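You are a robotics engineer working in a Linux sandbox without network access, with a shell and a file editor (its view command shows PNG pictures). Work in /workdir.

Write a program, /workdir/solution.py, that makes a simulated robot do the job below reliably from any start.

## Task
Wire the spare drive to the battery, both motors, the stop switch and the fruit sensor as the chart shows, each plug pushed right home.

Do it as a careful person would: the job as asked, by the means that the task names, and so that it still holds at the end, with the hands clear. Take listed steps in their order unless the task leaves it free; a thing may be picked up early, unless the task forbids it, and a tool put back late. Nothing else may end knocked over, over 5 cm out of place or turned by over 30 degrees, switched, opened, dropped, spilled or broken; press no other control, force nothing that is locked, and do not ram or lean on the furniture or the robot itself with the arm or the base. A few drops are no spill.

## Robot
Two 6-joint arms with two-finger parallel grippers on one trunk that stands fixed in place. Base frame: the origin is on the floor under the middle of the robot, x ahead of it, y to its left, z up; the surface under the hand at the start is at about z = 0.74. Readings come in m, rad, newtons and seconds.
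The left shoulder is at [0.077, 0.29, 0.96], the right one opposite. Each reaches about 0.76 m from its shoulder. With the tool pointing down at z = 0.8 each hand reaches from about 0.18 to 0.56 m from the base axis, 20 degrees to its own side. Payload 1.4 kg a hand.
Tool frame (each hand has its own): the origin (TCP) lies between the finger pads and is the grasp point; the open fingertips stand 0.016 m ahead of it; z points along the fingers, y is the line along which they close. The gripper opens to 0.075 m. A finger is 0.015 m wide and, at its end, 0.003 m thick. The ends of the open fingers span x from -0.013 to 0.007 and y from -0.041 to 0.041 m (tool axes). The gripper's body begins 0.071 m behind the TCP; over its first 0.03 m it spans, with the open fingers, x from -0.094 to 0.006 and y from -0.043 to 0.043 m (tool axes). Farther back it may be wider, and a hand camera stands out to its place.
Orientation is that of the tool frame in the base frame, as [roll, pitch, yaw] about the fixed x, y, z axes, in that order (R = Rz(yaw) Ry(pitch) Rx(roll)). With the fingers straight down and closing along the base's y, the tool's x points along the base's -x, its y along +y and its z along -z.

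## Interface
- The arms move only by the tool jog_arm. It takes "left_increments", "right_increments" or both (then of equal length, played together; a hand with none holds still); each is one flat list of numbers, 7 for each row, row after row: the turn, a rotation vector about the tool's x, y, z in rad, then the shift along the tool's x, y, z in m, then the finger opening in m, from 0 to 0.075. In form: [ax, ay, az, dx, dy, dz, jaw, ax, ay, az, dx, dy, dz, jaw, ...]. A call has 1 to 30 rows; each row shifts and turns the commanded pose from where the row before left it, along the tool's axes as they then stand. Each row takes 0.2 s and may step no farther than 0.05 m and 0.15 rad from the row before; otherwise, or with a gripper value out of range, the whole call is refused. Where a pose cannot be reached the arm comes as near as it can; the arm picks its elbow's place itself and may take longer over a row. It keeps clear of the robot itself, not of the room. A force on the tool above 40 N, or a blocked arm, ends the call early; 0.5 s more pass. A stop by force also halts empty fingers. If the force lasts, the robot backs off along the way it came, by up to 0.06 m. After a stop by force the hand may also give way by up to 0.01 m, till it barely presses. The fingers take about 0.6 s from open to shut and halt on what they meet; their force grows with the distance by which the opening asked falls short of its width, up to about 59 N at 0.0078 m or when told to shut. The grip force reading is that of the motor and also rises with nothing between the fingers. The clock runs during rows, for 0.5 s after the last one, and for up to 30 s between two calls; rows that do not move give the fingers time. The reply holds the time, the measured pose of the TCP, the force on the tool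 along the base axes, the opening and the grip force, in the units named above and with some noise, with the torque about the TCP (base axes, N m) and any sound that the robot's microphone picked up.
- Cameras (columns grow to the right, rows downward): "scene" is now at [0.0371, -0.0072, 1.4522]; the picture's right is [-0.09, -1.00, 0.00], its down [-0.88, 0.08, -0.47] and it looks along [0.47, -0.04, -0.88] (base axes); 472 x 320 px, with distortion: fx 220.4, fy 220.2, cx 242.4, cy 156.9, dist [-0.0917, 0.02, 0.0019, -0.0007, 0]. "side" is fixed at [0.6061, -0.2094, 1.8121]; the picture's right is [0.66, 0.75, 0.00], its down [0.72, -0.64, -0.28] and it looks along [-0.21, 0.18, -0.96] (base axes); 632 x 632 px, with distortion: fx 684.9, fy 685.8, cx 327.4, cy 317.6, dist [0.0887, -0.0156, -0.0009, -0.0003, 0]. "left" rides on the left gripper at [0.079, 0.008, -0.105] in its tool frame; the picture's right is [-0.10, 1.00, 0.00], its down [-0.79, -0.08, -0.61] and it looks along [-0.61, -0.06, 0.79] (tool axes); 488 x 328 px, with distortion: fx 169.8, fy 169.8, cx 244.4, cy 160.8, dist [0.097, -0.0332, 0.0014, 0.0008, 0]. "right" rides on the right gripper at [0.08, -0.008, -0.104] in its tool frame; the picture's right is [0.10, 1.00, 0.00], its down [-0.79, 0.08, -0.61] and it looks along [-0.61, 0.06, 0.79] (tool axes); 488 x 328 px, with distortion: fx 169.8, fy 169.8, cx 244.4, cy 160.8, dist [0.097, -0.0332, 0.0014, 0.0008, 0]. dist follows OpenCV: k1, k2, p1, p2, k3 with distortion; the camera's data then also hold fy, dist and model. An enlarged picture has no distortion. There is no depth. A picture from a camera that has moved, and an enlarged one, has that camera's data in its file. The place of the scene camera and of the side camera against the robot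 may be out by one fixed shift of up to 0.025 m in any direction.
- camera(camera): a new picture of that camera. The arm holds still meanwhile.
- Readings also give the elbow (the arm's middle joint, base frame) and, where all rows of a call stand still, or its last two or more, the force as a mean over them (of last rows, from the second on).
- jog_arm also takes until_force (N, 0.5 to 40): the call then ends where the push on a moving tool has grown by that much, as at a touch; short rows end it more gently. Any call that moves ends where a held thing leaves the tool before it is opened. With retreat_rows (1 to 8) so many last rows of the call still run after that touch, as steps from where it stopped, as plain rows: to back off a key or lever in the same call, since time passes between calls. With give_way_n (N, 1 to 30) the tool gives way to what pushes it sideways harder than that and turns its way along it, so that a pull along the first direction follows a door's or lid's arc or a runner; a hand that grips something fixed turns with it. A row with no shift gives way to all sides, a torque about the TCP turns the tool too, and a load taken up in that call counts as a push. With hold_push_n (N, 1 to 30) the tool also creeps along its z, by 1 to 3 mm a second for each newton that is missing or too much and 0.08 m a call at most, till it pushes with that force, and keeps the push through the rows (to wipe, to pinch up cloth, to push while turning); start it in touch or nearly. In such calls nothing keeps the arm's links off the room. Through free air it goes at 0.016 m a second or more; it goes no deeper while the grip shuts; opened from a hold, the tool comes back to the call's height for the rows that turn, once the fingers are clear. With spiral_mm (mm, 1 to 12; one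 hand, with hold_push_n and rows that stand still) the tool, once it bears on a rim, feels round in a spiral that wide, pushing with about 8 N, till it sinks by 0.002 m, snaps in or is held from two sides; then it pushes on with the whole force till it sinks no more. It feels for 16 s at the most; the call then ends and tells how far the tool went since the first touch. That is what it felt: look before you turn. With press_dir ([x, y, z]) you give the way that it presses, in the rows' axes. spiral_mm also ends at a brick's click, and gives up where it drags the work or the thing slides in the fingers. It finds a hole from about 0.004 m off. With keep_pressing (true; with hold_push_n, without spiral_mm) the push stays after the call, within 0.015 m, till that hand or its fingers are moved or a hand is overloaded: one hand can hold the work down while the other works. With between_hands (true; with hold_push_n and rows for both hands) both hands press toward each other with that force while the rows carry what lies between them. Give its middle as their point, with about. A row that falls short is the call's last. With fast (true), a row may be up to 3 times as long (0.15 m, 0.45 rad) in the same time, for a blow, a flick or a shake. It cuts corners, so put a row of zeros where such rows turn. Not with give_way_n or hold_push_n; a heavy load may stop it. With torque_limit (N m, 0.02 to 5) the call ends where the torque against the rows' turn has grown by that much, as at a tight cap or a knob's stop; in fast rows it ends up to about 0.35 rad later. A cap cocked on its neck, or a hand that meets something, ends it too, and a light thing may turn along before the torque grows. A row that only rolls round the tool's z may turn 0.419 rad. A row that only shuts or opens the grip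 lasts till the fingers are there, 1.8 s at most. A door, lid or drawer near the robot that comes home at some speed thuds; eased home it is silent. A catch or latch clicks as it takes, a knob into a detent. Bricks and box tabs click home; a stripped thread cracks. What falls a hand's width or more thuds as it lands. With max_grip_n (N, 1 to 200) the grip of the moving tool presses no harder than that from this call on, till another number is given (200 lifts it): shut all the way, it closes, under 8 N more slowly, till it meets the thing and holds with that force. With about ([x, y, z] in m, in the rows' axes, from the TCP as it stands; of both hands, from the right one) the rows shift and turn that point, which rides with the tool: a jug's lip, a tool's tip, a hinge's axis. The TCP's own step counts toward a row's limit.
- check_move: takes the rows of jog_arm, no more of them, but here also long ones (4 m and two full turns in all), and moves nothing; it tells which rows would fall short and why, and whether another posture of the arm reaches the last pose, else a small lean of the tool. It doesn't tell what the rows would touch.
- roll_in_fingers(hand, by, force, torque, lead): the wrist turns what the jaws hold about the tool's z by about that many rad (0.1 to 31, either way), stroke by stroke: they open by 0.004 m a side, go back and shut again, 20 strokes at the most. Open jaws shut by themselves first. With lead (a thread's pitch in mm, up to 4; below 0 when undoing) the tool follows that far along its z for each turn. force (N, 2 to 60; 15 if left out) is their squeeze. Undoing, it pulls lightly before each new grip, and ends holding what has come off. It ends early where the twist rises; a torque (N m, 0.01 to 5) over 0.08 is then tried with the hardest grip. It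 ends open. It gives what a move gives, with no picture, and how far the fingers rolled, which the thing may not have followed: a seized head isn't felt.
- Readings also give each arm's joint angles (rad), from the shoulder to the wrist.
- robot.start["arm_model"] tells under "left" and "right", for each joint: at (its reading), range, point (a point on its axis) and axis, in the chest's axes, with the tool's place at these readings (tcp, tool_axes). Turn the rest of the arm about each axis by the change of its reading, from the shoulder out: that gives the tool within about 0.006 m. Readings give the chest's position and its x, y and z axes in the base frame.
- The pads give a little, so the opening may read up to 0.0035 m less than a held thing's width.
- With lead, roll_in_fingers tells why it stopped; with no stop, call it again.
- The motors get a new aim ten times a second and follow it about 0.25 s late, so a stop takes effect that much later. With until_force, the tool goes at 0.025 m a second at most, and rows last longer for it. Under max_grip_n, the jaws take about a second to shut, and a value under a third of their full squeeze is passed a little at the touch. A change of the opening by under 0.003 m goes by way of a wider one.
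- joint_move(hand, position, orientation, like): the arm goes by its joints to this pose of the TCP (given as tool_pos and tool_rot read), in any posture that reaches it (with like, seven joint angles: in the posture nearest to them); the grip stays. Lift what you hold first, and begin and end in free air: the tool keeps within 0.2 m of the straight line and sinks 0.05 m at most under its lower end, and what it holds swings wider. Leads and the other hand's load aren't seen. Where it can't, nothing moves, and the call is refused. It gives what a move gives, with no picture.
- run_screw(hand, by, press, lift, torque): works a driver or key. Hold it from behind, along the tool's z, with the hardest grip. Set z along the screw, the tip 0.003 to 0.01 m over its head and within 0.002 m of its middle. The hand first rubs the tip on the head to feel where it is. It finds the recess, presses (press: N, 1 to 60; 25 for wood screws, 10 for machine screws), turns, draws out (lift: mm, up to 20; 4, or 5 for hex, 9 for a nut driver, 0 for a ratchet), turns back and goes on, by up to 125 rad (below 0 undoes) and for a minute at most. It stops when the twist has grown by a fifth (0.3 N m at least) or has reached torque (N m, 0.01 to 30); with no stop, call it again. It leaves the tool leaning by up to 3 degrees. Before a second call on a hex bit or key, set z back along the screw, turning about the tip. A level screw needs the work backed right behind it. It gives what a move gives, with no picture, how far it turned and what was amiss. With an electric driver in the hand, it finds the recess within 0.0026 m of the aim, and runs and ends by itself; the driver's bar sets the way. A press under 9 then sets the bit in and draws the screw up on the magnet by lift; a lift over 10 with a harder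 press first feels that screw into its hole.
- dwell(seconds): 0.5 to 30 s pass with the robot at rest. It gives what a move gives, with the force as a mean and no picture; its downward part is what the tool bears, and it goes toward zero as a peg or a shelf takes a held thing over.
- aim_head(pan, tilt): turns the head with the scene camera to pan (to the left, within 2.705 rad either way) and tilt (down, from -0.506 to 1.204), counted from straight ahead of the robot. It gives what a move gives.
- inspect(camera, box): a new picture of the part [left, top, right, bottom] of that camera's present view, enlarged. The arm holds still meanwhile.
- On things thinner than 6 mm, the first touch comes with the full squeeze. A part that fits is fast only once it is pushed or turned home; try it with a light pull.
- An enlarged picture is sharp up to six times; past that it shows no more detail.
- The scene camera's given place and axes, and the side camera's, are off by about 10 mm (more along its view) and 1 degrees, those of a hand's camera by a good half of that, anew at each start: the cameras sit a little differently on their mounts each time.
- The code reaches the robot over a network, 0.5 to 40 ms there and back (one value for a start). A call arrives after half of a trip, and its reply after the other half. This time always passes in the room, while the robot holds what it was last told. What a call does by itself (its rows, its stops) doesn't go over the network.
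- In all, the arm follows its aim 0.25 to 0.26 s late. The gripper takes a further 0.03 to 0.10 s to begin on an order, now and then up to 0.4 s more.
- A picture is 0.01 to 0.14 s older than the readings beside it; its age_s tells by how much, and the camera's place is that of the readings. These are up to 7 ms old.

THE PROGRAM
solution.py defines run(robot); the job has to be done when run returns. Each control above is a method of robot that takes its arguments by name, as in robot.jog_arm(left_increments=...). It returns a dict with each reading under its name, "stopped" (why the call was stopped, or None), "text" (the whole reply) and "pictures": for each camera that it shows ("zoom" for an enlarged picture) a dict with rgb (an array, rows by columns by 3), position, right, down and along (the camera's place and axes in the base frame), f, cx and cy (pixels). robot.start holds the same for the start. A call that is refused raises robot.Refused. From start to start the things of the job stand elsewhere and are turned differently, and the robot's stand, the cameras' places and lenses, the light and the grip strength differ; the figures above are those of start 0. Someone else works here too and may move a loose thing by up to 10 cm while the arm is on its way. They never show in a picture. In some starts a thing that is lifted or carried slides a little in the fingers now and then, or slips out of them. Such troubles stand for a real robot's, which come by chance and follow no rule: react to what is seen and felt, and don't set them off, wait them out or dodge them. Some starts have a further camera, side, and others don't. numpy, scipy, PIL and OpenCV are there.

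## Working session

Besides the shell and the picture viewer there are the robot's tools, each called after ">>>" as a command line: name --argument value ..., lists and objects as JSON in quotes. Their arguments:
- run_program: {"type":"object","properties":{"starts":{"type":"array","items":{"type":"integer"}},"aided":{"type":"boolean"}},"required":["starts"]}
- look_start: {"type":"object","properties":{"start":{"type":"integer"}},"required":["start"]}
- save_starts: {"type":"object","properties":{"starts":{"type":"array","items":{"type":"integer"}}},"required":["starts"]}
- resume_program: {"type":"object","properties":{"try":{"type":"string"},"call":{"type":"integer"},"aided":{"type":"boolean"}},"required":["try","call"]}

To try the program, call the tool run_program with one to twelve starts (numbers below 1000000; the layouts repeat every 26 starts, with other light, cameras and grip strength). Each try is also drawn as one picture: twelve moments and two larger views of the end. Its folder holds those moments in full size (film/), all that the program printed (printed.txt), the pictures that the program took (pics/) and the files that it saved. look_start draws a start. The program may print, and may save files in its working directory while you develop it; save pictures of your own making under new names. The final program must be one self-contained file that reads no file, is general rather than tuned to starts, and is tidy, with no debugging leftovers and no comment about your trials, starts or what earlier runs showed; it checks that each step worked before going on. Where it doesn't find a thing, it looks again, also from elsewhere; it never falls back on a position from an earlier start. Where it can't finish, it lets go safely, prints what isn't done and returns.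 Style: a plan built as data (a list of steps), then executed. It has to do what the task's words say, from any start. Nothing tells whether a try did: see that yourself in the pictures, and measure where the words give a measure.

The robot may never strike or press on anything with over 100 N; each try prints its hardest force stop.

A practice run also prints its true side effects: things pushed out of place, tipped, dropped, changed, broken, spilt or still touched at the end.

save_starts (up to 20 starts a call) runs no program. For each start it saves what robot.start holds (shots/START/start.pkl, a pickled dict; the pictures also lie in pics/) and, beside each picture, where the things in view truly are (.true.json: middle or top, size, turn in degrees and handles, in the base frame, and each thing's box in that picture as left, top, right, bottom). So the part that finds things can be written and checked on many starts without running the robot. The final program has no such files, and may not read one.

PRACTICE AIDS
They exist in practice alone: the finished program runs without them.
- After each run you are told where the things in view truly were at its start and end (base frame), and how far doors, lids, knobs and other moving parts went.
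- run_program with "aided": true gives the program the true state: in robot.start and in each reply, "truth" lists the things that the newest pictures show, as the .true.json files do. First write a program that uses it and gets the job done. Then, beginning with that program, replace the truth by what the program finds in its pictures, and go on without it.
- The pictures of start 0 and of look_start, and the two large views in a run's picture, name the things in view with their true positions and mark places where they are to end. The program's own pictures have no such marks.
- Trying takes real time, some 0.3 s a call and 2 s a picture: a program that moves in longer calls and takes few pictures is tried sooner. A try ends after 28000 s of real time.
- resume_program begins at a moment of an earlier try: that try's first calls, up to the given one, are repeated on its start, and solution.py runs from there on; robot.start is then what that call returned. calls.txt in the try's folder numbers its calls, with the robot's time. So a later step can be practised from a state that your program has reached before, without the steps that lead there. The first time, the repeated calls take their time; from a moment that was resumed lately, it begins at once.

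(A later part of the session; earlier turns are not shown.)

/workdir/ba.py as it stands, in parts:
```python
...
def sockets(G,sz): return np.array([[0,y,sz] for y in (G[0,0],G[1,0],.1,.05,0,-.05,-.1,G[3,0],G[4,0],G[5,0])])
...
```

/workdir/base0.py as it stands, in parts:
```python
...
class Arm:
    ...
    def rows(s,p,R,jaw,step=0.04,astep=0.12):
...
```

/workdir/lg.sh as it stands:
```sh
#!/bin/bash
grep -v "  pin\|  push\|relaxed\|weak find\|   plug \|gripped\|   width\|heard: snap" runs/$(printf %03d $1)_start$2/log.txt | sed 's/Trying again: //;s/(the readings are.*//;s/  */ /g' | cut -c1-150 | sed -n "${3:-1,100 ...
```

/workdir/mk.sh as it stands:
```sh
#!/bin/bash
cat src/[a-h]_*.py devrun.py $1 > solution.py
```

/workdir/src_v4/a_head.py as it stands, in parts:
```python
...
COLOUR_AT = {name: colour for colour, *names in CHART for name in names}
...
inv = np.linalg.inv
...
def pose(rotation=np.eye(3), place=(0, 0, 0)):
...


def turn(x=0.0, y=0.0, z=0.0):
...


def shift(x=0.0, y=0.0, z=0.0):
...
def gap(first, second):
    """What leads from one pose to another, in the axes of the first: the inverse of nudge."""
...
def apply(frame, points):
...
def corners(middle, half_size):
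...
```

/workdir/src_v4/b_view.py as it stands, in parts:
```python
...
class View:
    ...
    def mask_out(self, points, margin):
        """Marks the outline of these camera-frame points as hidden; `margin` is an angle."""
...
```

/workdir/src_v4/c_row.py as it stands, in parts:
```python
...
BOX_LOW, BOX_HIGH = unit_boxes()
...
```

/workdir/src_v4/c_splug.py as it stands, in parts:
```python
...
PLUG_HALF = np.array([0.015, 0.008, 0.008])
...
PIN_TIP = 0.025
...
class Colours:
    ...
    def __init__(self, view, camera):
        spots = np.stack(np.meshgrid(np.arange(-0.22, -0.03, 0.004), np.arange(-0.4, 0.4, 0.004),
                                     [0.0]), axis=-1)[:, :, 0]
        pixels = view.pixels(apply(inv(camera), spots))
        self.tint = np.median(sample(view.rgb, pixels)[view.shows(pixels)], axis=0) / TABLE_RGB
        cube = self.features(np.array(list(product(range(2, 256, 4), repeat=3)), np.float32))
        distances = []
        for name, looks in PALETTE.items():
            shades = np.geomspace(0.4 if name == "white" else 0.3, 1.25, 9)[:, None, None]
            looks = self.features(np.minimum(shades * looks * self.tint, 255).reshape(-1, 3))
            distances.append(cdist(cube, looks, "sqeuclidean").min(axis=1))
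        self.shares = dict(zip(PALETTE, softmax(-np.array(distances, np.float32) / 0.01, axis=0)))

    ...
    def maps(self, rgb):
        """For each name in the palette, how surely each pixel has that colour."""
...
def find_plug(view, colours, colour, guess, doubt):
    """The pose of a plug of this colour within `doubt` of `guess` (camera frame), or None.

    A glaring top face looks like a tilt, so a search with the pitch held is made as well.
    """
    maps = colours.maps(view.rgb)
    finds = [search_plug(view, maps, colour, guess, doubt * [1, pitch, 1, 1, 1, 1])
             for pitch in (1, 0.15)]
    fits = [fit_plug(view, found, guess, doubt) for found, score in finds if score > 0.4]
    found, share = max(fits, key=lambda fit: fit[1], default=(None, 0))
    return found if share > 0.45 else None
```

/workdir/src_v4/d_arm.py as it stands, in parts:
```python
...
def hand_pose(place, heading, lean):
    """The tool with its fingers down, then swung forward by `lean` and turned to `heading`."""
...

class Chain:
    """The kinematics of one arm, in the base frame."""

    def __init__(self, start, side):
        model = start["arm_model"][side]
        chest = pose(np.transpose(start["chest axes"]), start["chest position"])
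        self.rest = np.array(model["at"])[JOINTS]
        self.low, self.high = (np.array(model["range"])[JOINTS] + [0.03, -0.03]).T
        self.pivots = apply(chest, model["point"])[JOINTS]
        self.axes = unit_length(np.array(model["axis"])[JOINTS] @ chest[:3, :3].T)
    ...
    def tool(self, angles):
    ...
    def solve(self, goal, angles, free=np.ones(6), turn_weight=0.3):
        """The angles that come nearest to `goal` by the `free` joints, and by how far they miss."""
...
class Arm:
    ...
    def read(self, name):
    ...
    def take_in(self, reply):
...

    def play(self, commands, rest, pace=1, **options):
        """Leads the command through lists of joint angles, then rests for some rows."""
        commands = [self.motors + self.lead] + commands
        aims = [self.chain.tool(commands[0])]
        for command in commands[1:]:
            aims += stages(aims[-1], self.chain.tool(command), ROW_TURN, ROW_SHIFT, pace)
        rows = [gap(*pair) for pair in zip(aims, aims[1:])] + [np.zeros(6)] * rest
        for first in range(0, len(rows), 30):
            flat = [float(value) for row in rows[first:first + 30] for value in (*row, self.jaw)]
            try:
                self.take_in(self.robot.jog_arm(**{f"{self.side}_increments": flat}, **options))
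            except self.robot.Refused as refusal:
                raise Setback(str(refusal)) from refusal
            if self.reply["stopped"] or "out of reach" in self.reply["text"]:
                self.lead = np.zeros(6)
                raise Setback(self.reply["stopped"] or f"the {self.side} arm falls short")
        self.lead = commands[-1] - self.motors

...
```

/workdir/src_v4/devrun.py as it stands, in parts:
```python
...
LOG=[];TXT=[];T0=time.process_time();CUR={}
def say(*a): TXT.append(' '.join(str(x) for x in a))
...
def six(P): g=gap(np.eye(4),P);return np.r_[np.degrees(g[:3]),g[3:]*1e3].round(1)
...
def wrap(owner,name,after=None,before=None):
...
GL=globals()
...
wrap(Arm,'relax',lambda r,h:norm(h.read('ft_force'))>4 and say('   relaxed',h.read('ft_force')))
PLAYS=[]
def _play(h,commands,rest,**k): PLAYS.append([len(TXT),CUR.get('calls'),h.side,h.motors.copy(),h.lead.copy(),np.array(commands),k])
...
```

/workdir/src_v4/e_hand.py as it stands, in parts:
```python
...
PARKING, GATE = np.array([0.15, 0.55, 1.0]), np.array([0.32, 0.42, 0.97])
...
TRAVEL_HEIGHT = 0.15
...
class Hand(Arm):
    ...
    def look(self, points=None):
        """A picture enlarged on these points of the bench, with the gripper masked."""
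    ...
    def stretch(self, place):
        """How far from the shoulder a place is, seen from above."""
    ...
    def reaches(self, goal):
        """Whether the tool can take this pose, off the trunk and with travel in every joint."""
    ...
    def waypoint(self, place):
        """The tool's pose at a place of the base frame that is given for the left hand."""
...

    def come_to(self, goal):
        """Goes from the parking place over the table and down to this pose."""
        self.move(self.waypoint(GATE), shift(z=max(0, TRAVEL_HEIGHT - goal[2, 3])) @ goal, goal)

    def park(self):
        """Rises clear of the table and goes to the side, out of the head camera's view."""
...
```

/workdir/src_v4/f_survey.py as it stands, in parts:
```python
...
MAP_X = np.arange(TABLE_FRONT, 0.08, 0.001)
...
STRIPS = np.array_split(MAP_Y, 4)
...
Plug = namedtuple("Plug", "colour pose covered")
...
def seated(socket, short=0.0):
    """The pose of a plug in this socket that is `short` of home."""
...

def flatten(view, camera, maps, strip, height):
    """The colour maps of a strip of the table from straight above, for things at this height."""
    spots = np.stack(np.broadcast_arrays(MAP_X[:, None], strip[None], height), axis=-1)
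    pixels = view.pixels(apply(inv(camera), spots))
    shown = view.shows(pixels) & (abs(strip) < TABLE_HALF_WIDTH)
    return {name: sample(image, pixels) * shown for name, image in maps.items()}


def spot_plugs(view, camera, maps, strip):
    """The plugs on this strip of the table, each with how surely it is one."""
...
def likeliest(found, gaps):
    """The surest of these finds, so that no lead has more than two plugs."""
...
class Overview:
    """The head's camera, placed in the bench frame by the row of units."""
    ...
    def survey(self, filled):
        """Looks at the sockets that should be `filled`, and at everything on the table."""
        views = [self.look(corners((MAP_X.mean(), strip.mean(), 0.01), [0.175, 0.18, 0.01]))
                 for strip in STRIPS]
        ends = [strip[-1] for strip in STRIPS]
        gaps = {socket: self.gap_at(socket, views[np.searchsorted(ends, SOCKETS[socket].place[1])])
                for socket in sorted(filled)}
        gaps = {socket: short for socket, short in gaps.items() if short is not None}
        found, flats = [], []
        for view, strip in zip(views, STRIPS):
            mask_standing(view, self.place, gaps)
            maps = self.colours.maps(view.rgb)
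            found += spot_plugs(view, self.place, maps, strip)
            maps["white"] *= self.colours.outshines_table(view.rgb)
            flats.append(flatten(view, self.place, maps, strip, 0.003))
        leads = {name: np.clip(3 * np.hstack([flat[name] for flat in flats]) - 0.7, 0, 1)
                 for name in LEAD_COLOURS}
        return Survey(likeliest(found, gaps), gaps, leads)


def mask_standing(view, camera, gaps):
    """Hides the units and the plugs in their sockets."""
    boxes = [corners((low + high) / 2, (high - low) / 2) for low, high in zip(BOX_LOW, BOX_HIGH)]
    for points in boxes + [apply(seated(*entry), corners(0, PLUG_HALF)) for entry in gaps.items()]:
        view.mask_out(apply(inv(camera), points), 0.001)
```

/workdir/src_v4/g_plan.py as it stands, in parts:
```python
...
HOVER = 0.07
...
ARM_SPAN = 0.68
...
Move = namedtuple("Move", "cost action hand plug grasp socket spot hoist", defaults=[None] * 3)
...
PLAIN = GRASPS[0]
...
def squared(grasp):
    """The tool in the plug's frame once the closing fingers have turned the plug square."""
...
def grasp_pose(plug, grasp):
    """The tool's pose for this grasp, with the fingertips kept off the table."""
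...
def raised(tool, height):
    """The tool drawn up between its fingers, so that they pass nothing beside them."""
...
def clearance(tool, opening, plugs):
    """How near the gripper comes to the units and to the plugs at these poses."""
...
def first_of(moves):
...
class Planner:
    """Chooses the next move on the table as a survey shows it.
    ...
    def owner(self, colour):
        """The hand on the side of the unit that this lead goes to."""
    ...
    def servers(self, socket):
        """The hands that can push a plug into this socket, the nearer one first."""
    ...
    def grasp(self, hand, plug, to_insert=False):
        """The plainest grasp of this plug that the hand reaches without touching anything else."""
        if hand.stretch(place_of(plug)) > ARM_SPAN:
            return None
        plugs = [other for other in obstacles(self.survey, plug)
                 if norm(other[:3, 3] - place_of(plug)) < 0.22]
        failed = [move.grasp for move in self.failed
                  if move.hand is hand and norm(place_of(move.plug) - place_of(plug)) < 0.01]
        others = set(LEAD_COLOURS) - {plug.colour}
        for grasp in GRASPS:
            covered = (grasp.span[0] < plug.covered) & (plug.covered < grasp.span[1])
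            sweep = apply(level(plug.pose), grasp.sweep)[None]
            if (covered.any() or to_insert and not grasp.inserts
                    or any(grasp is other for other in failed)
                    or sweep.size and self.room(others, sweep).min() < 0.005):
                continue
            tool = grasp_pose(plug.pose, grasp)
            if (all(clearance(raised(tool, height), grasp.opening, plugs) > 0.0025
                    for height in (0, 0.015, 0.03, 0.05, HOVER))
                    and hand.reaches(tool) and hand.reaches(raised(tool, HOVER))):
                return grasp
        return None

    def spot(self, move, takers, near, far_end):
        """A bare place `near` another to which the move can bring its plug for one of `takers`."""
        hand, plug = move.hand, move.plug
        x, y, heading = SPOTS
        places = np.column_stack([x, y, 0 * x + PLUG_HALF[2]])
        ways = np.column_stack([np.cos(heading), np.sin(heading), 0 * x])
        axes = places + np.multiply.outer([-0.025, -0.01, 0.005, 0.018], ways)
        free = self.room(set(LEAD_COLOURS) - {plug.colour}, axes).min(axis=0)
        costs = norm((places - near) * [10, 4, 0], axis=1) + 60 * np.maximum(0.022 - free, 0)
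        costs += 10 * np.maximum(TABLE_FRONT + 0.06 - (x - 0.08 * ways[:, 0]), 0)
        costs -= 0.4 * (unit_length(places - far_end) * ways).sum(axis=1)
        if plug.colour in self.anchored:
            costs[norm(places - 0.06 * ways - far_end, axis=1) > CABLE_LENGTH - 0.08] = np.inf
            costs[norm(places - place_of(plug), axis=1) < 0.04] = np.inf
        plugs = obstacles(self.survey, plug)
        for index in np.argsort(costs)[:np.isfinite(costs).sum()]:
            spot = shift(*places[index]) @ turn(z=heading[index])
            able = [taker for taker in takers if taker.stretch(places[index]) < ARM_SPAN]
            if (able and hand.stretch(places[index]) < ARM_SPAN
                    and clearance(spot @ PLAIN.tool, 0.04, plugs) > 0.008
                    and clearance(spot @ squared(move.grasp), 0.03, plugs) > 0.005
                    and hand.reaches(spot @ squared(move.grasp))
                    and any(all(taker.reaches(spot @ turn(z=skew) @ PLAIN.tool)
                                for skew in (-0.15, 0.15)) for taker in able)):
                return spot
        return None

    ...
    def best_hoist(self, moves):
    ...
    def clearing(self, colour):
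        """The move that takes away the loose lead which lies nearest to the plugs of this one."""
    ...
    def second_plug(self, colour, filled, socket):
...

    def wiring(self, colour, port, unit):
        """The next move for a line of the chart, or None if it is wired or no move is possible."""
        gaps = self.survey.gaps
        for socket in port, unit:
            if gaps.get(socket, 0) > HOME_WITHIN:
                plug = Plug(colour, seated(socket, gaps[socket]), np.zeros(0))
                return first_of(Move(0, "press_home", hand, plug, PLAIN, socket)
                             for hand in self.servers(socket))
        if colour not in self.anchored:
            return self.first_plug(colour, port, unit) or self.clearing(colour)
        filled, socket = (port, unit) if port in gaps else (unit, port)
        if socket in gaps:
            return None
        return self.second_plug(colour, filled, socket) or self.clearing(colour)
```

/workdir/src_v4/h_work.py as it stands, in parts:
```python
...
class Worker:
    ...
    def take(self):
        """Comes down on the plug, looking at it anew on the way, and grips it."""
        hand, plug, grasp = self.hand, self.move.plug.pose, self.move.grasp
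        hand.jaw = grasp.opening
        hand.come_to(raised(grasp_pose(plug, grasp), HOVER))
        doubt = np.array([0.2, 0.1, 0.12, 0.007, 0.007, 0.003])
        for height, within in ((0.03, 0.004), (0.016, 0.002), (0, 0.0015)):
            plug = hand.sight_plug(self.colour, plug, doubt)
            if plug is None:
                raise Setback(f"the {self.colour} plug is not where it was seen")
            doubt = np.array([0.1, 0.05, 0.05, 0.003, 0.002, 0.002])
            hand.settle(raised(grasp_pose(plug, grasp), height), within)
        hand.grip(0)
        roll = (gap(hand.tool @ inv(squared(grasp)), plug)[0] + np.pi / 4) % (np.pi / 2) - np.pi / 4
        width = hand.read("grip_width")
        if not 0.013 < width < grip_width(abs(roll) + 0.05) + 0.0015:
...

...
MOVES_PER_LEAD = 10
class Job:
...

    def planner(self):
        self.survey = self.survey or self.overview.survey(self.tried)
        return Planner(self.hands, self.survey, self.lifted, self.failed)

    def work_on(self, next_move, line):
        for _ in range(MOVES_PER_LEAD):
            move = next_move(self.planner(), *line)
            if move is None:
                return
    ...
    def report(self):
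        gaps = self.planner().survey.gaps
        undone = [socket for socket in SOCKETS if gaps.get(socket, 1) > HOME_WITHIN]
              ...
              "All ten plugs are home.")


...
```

```bash
cd /workdir && python - <<'EOF'
import re
def sub(f,a,b):
    s=open(f).read();assert s.count(a)==1,(f,a,s.count(a));open(f,'w').write(s.replace(a,b))
# A
sub('src/c_splug.py','if score > 0.4]','if score > 0.25]')
sub('src/c_splug.py','''            shades = np.geomspace(0.4 if name == "white" else 0.3, 1.25, 9)[:, None, None]
''','''            darkest, brightest = 0.4 if name == "white" else 0.3, 1.15 if name == "table" else 1.25
            shades = np.geomspace(darkest, brightest, 9)[:, None, None]
''')
# C
sub('src/d_arm.py','''class Chain:
''','''def rows_through(poses):
    return [gap(*pair) for pair in zip(poses, poses[1:])]


class Chain:
''')
sub('src/d_arm.py','''    def play(self, commands''','''    def increments(self, rows):
        return {f"{self.side}_increments": [float(v) for row in rows for v in (*row, self.jaw)]}

    def play(self, commands''')
sub('src/d_arm.py','''        rows = [gap(*pair) for pair in zip(aims, aims[1:])] + [np.zeros(6)] * rest
        for first in range(0, len(rows), 30):
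            flat = [float(value) for row in rows[first:first + 30] for value in (*row, self.jaw)]
            try:
                self.take_in(self.robot.jog_arm(**{f"{self.side}_increments": flat}, **options))
''','''        rows = rows_through(aims) + [np.zeros(6)] * rest
        for at in range(0, len(rows), 30):
            try:
                self.take_in(self.robot.jog_arm(**self.increments(rows[at:at + 30]), **options))
''')
sub('src/e_hand.py','''    def come_to(self, goal):
        """Goes from the parking place over the table and down to this pose."""
        self.move(self.waypoint(GATE), shift(z=max(0, TRAVEL_HEIGHT - goal[2, 3])) @ goal, goal)
''','''    def way_to(self, goal):
        """The poses that lead from the parking place over the table and down to this one."""
        return [self.waypoint(GATE), shift(z=max(0, TRAVEL_HEIGHT - goal[2, 3])) @ goal, goal]

    def gets_to(self, goal):
        """Whether the parked hand reaches this pose by a way that keeps off the robot's body."""
        if not self.reaches(goal):
            return False
        way = [self.chain.tool(self.solve(each, self.chain.rest)[0]) for each in self.way_to(goal)]
        reply = self.robot.check_move(**self.increments(rows_through([self.told_tool] + way)))
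        return "body" not in reply["text"]
''')
sub('src/h_work.py','hand.come_to(raised(grasp_pose(plug, grasp), HOVER))','hand.move(*hand.way_to(raised(grasp_pose(plug, grasp), HOVER)))')
sub('src/g_plan.py','''        """The plainest grasp of this plug that the hand reaches without touching anything else."""
''','''        """The plainest grasp of this plug that the hand reaches without touching anything else.

        It is none that has failed at this place, and costs the more the more of them have.
        """
''')
sub('src/g_plan.py','or any(grasp is other for other in failed)','or any(grasp.tool is other.tool for other in failed)')
sub('src/g_plan.py','''                    and hand.reaches(tool) and hand.reaches(raised(tool, HOVER))):
                return grasp
''','''                    and hand.reaches(raised(tool, HOVER)) and hand.gets_to(tool)):
                return grasp._replace(cost=grasp.cost + 2 * len(failed))
''')
sub('src/g_plan.py','''            able = [taker for taker in takers if taker.stretch(places[index]) < ARM_SPAN]
            if (able and hand.stretch(places[index]) < ARM_SPAN
                    and clearance(spot @ PLAIN.tool, 0.04, plugs) > 0.008
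                    and clearance(spot @ squared(move.grasp), 0.03, plugs) > 0.005
                    and hand.reaches(spot @ squared(move.grasp))
                    and any(all(taker.reaches(spot @ turn(z=skew) @ PLAIN.tool)
                                for skew in (-0.15, 0.15)) for taker in able)):
                return spot
''','''            tool = spot @ squared(move.grasp)
            takes = [spot @ turn(z=skew) @ PLAIN.tool for skew in (-0.15, 0.15)]
            able = [taker for taker in takers if taker.stretch(places[index]) < ARM_SPAN]
            if (able and hand.stretch(places[index]) < ARM_SPAN
                    and clearance(spot @ PLAIN.tool, 0.04, plugs) > 0.008
                    and clearance(tool, 0.03, plugs) > 0.005 and hand.reaches(tool)
                    and any(all(map(taker.reaches, takes)) and all(map(taker.gets_to, takes))
                            for taker in able) and hand.gets_to(tool)):
                return spot
''')
# last resort
sub('src/g_plan.py','''    def wiring(self, colour, port, unit):''','''    def regrips(self, action, socket):
        """The moves that take hold of the plug in this socket, whose pin is covered by the unit."""
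        plug = Plug(COLOUR_AT[socket], seated(socket, self.survey.gaps[socket]), np.array([PIN_TIP]))
        return [Move(rank, action, hand, plug, PLAIN, socket)
                for rank, hand in enumerate(self.servers(socket))]

    def wiring(self, colour, port, unit):''')
sub('src/g_plan.py','''        """The next move for a line of the chart, or None if it is wired or no move is possible."""
''','''        """The next move for a line of the chart, or None if it is wired or no move is possible.

        If the second plug cannot be had, the lead is hoisted anew by its first.
        """
''')
sub('src/g_plan.py','''                plug = Plug(colour, seated(socket, gaps[socket]), np.zeros(0))
                return first_of(Move(0, "press_home", hand, plug, PLAIN, socket)
                             for hand in self.servers(socket))
''','''                return first_of(self.regrips("press_home", socket))
''')
sub('src/g_plan.py','''        return self.second_plug(colour, filled, socket) or self.clearing(colour)''','''        return (self.second_plug(colour, filled, socket) or self.clearing(colour)
                or self.best_hoist(self.regrips("insert", filled)))''')
# search
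sub('src/f_survey.py','''        views = [self.look(corners((MAP_X.mean(), strip.mean(), 0.01), [0.175, 0.18, 0.01]))
                 for strip in STRIPS]
''','''        views = [self.look(bounds(strip)) for strip in STRIPS]
''')
sub('src/f_survey.py','''def flatten(view''','''def bounds(strip):
    return corners((MAP_X.mean(), strip.mean(), 0.01), [0.175, 0.18, 0.01])


def mask_standing(view, camera, gaps):
    """Hides the units and the plugs in their sockets."""
    boxes = [corners((low + high) / 2, (high - low) / 2) for low, high in zip(BOX_LOW, BOX_HIGH)]
    for points in boxes + [apply(seated(*entry), corners(0, PLUG_HALF)) for entry in gaps.items()]:
        view.mask_out(apply(inv(camera), points), 0.001)


def flatten(view''')
s=open('src/f_survey.py').read();i=s.rindex('def mask_standing');s=s[:i]+'''def search_table(hand, gaps):
    """The plugs that a hand's camera finds from a few places over its half of the table."""
    found = []
    with suppress(Setback):
        hand.move(hand.waypoint(GATE))
        for y in hand.sign * np.array([0.4, 0.2, 0]):
            hand.move(hand_pose((-0.15, y, TRAVEL_HEIGHT), 0, 0), rest=3)
            for strip in sorted(STRIPS, key=lambda strip: abs(strip.mean() - y))[:2]:
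                view, camera = hand.look(bounds(strip)), hand.tool @ hand.mount
                mask_standing(view, camera, gaps)
                found += spot_plugs(view, camera, hand.colours.maps(view.rgb), strip)
    hand.park()
    return found
''';open('src/f_survey.py','w').write(s)
sub('src/h_work.py','''    def planner(self):
        self.survey = self.survey or self.overview.survey(self.tried)
        return Planner(self.hands, self.survey, self.lifted, self.failed)

    def work_on(self, next_move, line):
        for _ in range(MOVES_PER_LEAD):
            move = next_move(self.planner(), *line)
''','''    def look(self):
        self.survey = self.survey or self.overview.survey(self.tried)
        return self.survey

    def look_for(self, colour):
        """Surveys the table; if this lead lacks a plug to go on with, also by the hands."""
        loose, gaps, _ = self.look()
        if (sum(COLOUR_AT[socket] == colour for socket in gaps) < 2
                and all(plug.colour != colour for plug in loose)):
            finds = [find for hand in self.hands for find in search_table(hand, gaps)]
            loose = loose + [plug for plug in likeliest(finds, gaps) if plug.colour == colour]
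        return self.survey._replace(loose=loose)

    def work_on(self, next_move, line):
        for _ in range(MOVES_PER_LEAD):
            planner = Planner(self.hands, self.look_for(line[0]), self.lifted, self.failed)
            move = next_move(planner, *line)
''')
sub('src/h_work.py','gaps = self.planner().survey.gaps','gaps = self.look().gaps')
# dev hooks
sub('devrun.py',"PLAYS=[]","""wrap(GL,'search_table',lambda r,h,g:(say('search',h.side,[(p.colour,round(float(s),2),six(p.pose)[2:].round().astype(int).tolist()) for s,p in r]),LOG.append(dict(k='search',n=len(TXT),views=CUR.pop('tiles',[])))))
wrap(Hand,'gets_to',lambda r,h,g:(not r) and h.reaches(g) and CUR.update(body=CUR.get('body',0)+1))
wrap(Job,'perform',before=lambda j,m:CUR.get('body') and say('   body refusals',CUR.pop('body')))
PLAYS=[]""")
EOF
cat src/[a-h]_*.py | awk 'length>100{print FILENAME": "length": "$0}'; python -m pyflakes --version 2>/dev/null; sed -n 1,40p t34.py
```

```text
-: 101:     ends = [(corner[:, None] - eye) / (points - eye) for corner in (BOX_LOW - 1e-3, BOX_HIGH + 1e-3)]
-: 101:             step = np.clip(angles + step / max(1, 2 * abs(step).max()), self.low, self.high) - angles
-: 101:         plug = Plug(COLOUR_AT[socket], seated(socket, self.survey.gaps[socket]), np.array([PIN_TIP]))
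from t19 import *
run=int(sys.argv[1])
for s in map(int,sys.argv[2:]):
    L=load(run,s);h=[e for e in L if e['k']=='hands'][0];hs=mkhands(run,s,h);print('start',s,h['bench'][:2,3])
    seen=set()
    for e in [e for e in L if e['k']=='survey']:
        if len(e['gaps'])%2 or len(e['gaps']) in seen or len(e['gaps'])==10: continue
        seen.add(len(e['gaps']))
        sv=mksurvey(e);an={COLOUR_AT[x] for x in sv.gaps}
        done=list(an)
        P=Planner(hs,sv,done,[])
        if len(an)==5: continue
        line=[l for l in CHART if l[0] not in an][0]
        t=time.time()
        for f,l in [(P.wiring,line)]+([(P.fetching,l) for l in CHART[3:]] if len(an)==2 else []):
            m=f(*l);print('  ',e['n'],f.__name__[:5],*(sm(m) or [None]),m and '%.1f'%m.cost,'%.1fs'%(time.time()-t),m and [x.split()[0] for x in dry(m)])
```

```bash
cd /workdir && python - <<'EOF'
def sub(f,a,b):
    s=open(f).read();assert s.count(a)==1,(f,a,s.count(a));open(f,'w').write(s.replace(a,b))
sub('src/g_plan.py','''        plug = Plug(COLOUR_AT[socket], seated(socket, self.survey.gaps[socket]), np.array([PIN_TIP]))
        return [Move(rank, action, hand, plug, PLAIN, socket)
                for rank, hand in enumerate(self.servers(socket))]
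''','''        colour = COLOUR_AT[socket]
        plug = Plug(colour, seated(socket, self.survey.gaps[socket]), np.array([PIN_TIP]))
        return [Move(6 * (hand is not self.owner(colour)), action, hand, plug, PLAIN, socket)
                for hand in self.servers(socket)]
''')
sub('src/c_row.py','''    ends = [(corner[:, None] - eye) / (points - eye) for corner in (BOX_LOW - 1e-3, BOX_HIGH + 1e-3)]
''','''    ends = [(box[:, None] - eye) / (points - eye) for box in (BOX_LOW - 1e-3, BOX_HIGH + 1e-3)]
''')
sub('src/d_arm.py','''            step = np.clip(angles + step / max(1, 2 * abs(step).max()), self.low, self.high) - angles
''','''            step /= max(1, 2 * abs(step).max())
            step = np.clip(angles + step, self.low, self.high) - angles
''')
EOF
cat > x2.py <<'EOF'

# ---- dev: fault injection
FAULT=dict(red=1,blue=1,white=1,gap=1)
_survey=Overview.survey;_search=search_table
def _fsurvey(ov,filled):
    r=_survey(ov,filled);CUR['hide']=None
    for c in('red','blue','white'):
        if FAULT[c] and sum(COLOUR_AT[s]==c for s in r.gaps)==1:
            FAULT[c]=0;say('FAULT hide',c);CUR['hide']=c if c!='red' else None
            return r._replace(loose=[p for p in r.loose if p.colour!=c])
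    if FAULT['gap'] and 'Y motor' in r.gaps and 'Y port' in r.gaps:
        FAULT['gap']=0;say('FAULT gap');r.gaps['Y motor']=0.003
    return r
Overview.survey=_fsurvey
def search_table(h,g): return [f for f in _search(h,g) if f[1].colour!=CUR['hide']]
EOF
sed -i 's/>950/>1200/' devrun.py; ./mk.sh x2.py && python -c "import solution"
```

```text
(no output)
```

>>> run_program --starts '[1024,1006]'

```text
start 1024: the program ran to its end; ended at 930 s after 787 calls; force stops 0; side effects: none; picture: runs/030_start1024/film.png
truly, at the start (base frame, m): red lead middle [0.381, 0.116, 0.743]; red plug middle [0.366, 0.348, 0.748], turned 139.0 degrees; red plug middle [0.395, -0.117, 0.748], turned 60.0 degrees; blue lead middle [0.489, -0.204, 0.743]; blue plug middle [0.501, 0.028, 0.748], turned 40.0 degrees; blue plug middle [0.479, -0.437, 0.748], turned 121.0 degrees; yellow lead middle [0.379, -0.302, 0.743]; yellow plug middle [0.345, -0.072, 0.748], turned 113.0 degrees; yellow plug middle [0.413, -0.533, 0.748], turned 118.0 degrees; white lead middle [0.409, -0.206, 0.744]; white plug middle [0.43, 0.026, 0.748], turned 84.0 degrees; white plug middle [0.37, -0.435, 0.748], turned -96.0 degrees; green lead middle [0.458, 0.157, 0.743]; green plug middle [0.453, 0.39, 0.748], turned 68.0 degrees; green plug middle [0.463, -0.075, 0.748], turned 68.0 degrees
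truly, at the end (base frame, m): red lead middle [0.41, 0.15, 0.761]; red plug middle [0.519, 0.049, 0.78], turned -115.0 degrees; red plug middle [0.519, 0.27, 0.78], turned 90.0 degrees; blue lead middle [0.419, 0.024, 0.763]; blue plug middle [0.519, 0.147, 0.78], turned -86.0 degrees; blue plug middle [0.518, -0.001, 0.78], turned 73.0 degrees; yellow lead middle [0.404, -0.152, 0.762]; yellow plug middle [0.519, -0.051, 0.781], turned 117.0 degrees; yellow plug middle [0.519, -0.248, 0.78], turned -90.0 degrees; white lead middle [0.409, -0.225, 0.764]; white plug middle [0.519, -0.345, 0.781], turned 89.0 degrees; white plug middle [0.519, -0.101, 0.78], turned -95.0 degrees; green lead middle [0.416, -0.291, 0.765]; green plug middle [0.519, -0.434, 0.78], turned 86.0 degrees; green plug middle [0.519, -0.151, 0.78], turned -62.0 degrees
moves RRbBBBgYYyWWWGG cpu 64 calls 787 ['All ten plugs are home.']

start 1006: the program ran to its end; ended at 964 s after 805 calls; force stops 0; side effects: none; picture: runs/030_start1006/film.png
truly, at the start (base frame, m): red lead middle [0.374, 0.063, 0.743]; red plug middle [0.394, 0.295, 0.748], turned 95.0 degrees; red plug middle [0.328, -0.164, 0.748], turned 72.0 degrees; blue lead middle [0.484, -0.125, 0.743]; blue plug middle [0.499, 0.107, 0.748], turned 81.0 degrees; blue plug middle [0.453, -0.356, 0.748], turned -65.0 degrees; yellow lead middle [0.336, -0.115, 0.743]; yellow plug middle [0.344, 0.117, 0.748], turned 93.0 degrees; yellow plug middle [0.325, -0.348, 0.748], turned 132.0 degrees; white lead middle [0.456, -0.195, 0.743]; white plug middle [0.422, 0.035, 0.748], turned 93.0 degrees; white plug middle [0.488, -0.426, 0.748], turned 93.0 degrees; green lead middle [0.445, 0.142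, 0.743]; green plug middle [0.429, 0.374, 0.748], turned 106.0 degrees; green plug middle [0.459, -0.09, 0.748], turned 93.0 degrees
truly, at the end (base frame, m): red lead middle [0.406, 0.208, 0.761]; red plug middle [0.519, 0.101, 0.78], turned -93.0 degrees; red plug middle [0.519, 0.32, 0.78], turned 90.0 degrees; blue lead middle [0.4, 0.131, 0.762]; blue plug middle [0.519, 0.199, 0.78], turned -92.0 degrees; blue plug middle [0.519, 0.051, 0.78], turned -49.0 degrees; yellow lead middle [0.404, -0.097, 0.76]; yellow plug middle [0.519, -0.198, 0.78], turned 91.0 degrees; yellow plug middle [0.519, -0.001, 0.78], turned -95.0 degrees; white lead middle [0.409, -0.173, 0.762]; white plug middle [0.519, -0.295, 0.78], turned 90.0 degrees; white plug middle [0.519, -0.051, 0.78], turned -95.0 degrees; green lead middle [0.416, -0.243, 0.764]; green plug middle [0.519, -0.384, 0.781], turned 88.0 degrees; green plug middle [0.519, -0.101, 0.78], turned -100.0 degrees
moves RRbBBBgYYyWWWGG cpu 58 calls 805 ['All ten plugs are home.']
```

```bash
cd /workdir; ./lg.sh 30 1024 1,200 | grep -v "aloft\|cal " | cut -c1-330 | grep -v "^[0-9]* survey" ; grep search runs/030_start1024/log.txt | head -2 | cut -c1-900; grep "weak find" runs/030_start10*/log.txt | awk '{print $4,$5,$6,$7,$8}' | paste - - - - - ; grep -c "body ref" runs/030_start1006/log.txt
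```

```text
3 MOVE call 97 insert left red [ 6 -8 98 -168 399 8] cov [] grasp 0.8 -> POWER port [ -90 -120 140] [ 0 -68 -120 520]
21 FAULT hide red
22 search left [('red', 0.74, [76, -118, 476, 8]), ('green', 0.78, [91, -81, 439, 8]), ('blue', 0.44, [-68, -35, 82, 7]), ('green', 0.65, [-87, -72, -
23 search right [('blue', 0.77, [-90, -56, -387, 8]), ('yellow', 0.7, [-82, -122, -483, 9]), ('white', 0.43, [-102, -165, -385, 8]), ('white', 0.46, [
24 MOVE call 165 insert left red [ 1 -13 76 -118 476 8] cov [] grasp 0.0 -> battery [ 75 -110 320] None
41 MOVE call 206 lay_down right blue [ 7 -11 -93 -55 -387 8] cov [14] grasp 0.0 -> None [ 45 -140 20] [ 0 78 -80 -520]
49 MOVE call 237 insert left blue [ -11 -6 54 -143 20 8] cov [] grasp 0.8 -> X port [ -90 -140 20] [ 0 -412 -120 480]
67 FAULT hide blue
68 search left [('blue', 0.88, [66, -128, 401, 8]), ('green', 0.82, [92, -81, 440, 8]), ('green', 0.62, [-87, -72, -24, 8]), ('yellow', 0.64, [101, -1
69 search right [('yellow', 0.71, [-81, -122, -484, 8]), ('white', 0.43, [-99, -165, -385, 8]), ('green', 0.56, [-93, -75, -27, 8]), ('yellow', 0.71, 
70 MOVE call 308 insert left blue [ 0 0 0 -15 50 40] cov [25] grasp 0.0 -> X port [ -75 -110 160] [ 0 50 -120 480]
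76 TEXT heard: pop
89 MOVE call 351 insert left blue [ -10 -12 73 -136 426 8] cov [14] grasp 0.8 -> X motor [ 60 -110 200] None
106 MOVE call 392 lay_down right green [ 8 -13 -90 -71 -25 8] cov [] grasp 1.5 -> None [ -90 -80 -480] [ -78 -104 -80 50]
114 MOVE call 430 insert right yellow [ 1 6 98 -190 -22 8] cov [] grasp 0.0 -> Y port [ 90 -150 -60] [ 0 -184 -120 -440]
134 MOVE call 475 insert right yellow [ -1 7 -67 -118 -338 8] cov [] grasp 1.5 -> Y motor [ -75 -140 -200] None
151 FAULT gap
152 MOVE call 511 press_home right yellow [ 0 0 0 -18 -198 40] cov [25] grasp 0.0 -> Y motor None None
164 MOVE call 545 insert right white [ 1 -11 -119 -167 -378 7] cov [] grasp 0.8 -> STOP port [ 90 -130 -80] [ 0 -346 -130 -480]
185 FAULT hide white
186 search left [('green', 0.52, [99, -119, -9, 8]), ('green', 0.56, [99, -119, -9, 7]), ('yellow', 0.49, [-167, -27, -3, 8]), ('green', 0.75, [98, -1
187 search right [('white', 0.52, [-81, -132, -436, 8]), ('green', 0.64, [-88, -75, -468, 7]), ('green', 0.55, [97, -121, -4, 6]), ('green', 0.61, [98
188 MOVE call 610 insert right white [ 0 0 0 -15 -50 40] cov [25] grasp 0.0 -> STOP port [ 90 -130 -100] [ 0 -50 -130 -480]
194 TEXT heard: pop
209 MOVE call 654 insert right white [ -3 -3 -59 -140 -376 8] cov [] grasp 0.0 -> stop switch [ -90 -120 -300] None
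226 MOVE call 701 insert right green [ 9 -10 -86 -74 -469 8] cov [] grasp 0.0 -> SENSOR port [ 75 -100 -120] [ 0 -448 -120 -520]
246 MOVE call 745 insert right green [ 8 -8 -67 -134 -425 8] cov [14] grasp 0.0 -> fruit sensor [ -90 -110 -380] None
268 PRINT All ten plugs are home.
22 search left [('red', 0.74, [76, -118, 476, 8]), ('green', 0.78, [91, -81, 439, 8]), ('blue', 0.44, [-68, -35, 82, 7]), ('green', 0.65, [-87, -72, -24, 8]), ('yellow', 0.65, [100, -190, -24, 8]), ('white', 0.41, [82, -106, 74, 8]), ('green', 0.73, [-88, -72, -24, 8]), ('red', 0.71, [74, -120, 480, 7]), ('green', 0.75, [91, -83, 442, 7]), ('yellow', 0.79, [98, -184, -28, 8]), ('white', 0.54, [88, -100, 71, 8]), ('green', 0.78, [-89, -65, -31, 8]), ('yellow', 0.78, [98, -185, -28, 8]), ('green', 0.75, [-91, -65, -31, 9])]
23 search right [('blue', 0.77, [-90, -56, -387, 8]), ('yellow', 0.7, [-82, -122, -483, 9]), ('white', 0.43, [-102, -165, -385, 8]), ('white', 0.46, [82, -56, -347, 8]), ('green', 0.55, [84, -73, -22, 6]), ('yellow', 0.71, [98, -192, -20, 8]), ('white', 0.37, [87, -59, -235, 8]), ('green', 0.62, [-89, -73, -23, 7]), ('blue', 0.77, [-91, -57, -387, 8]), ('yellow', 0.68, [-79, -122, -485, 7]), ('white', 0.54, [-102, -165, -387, 8]), ('blue', 0.58, [67, -32, 74, 7]), ('yellow', 0.73, [99, -191, -22, 8]), ('white', 0.46, [90, -105, 77, 8]), ('green', 0.73, [-89, -72, -25, 8]), ('yellow', 0.73, [97, -191, -22, 8]), ('green', 0.72, [-90, -72, -25, 8])]
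148 white 0.42 0.96 True				
0
```

View /workdir/runs/030_start1024/film.png

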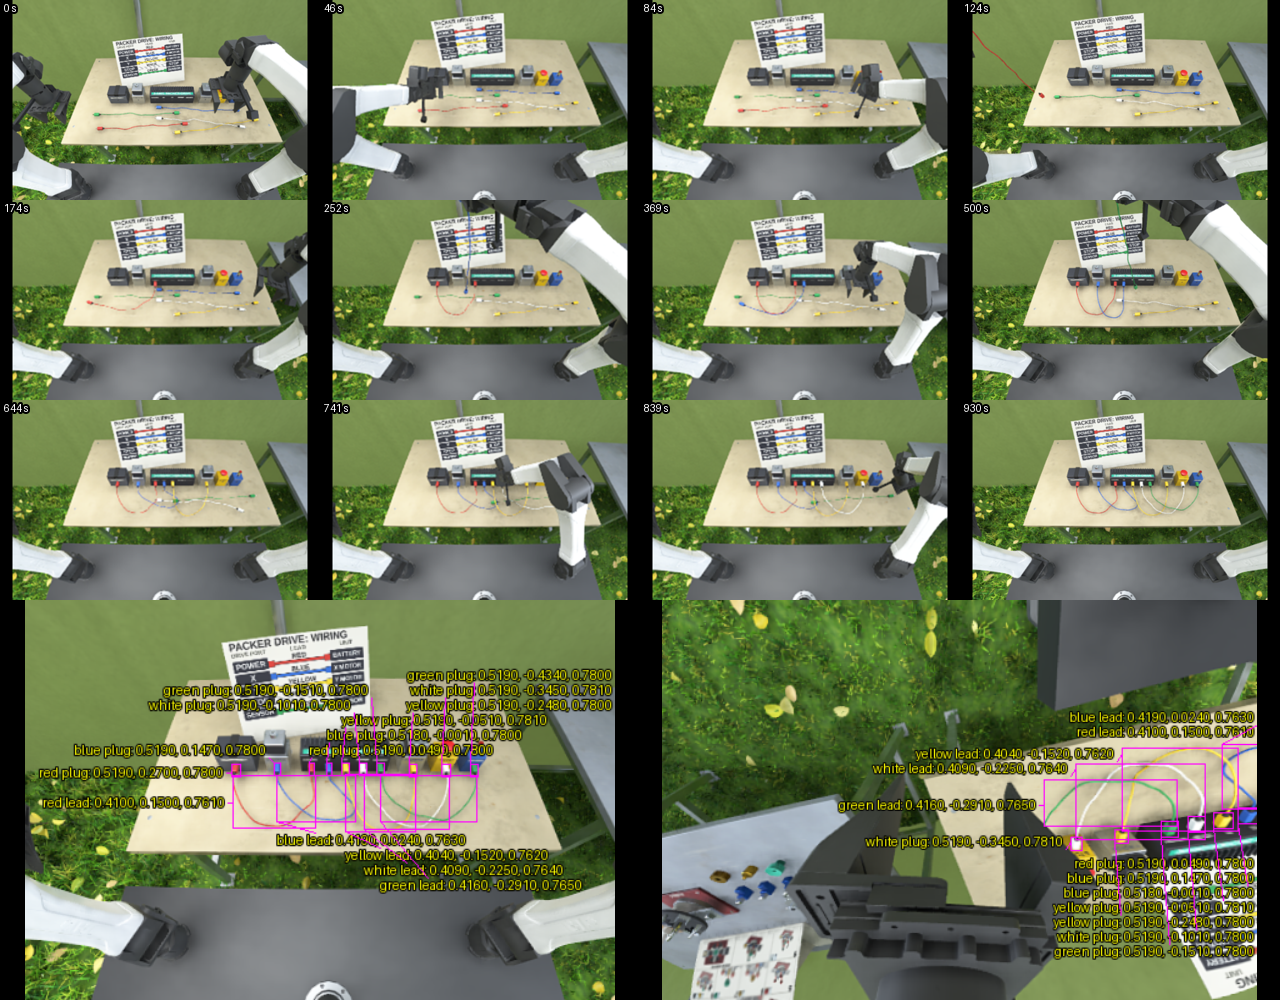

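```bash
cd /workdir && rm -rf src_v5 && cp -r src src_v5 && cp devrun.py src_v5/ && ./mk.sh && python -c "import solution"
```

```text
(no output)
```

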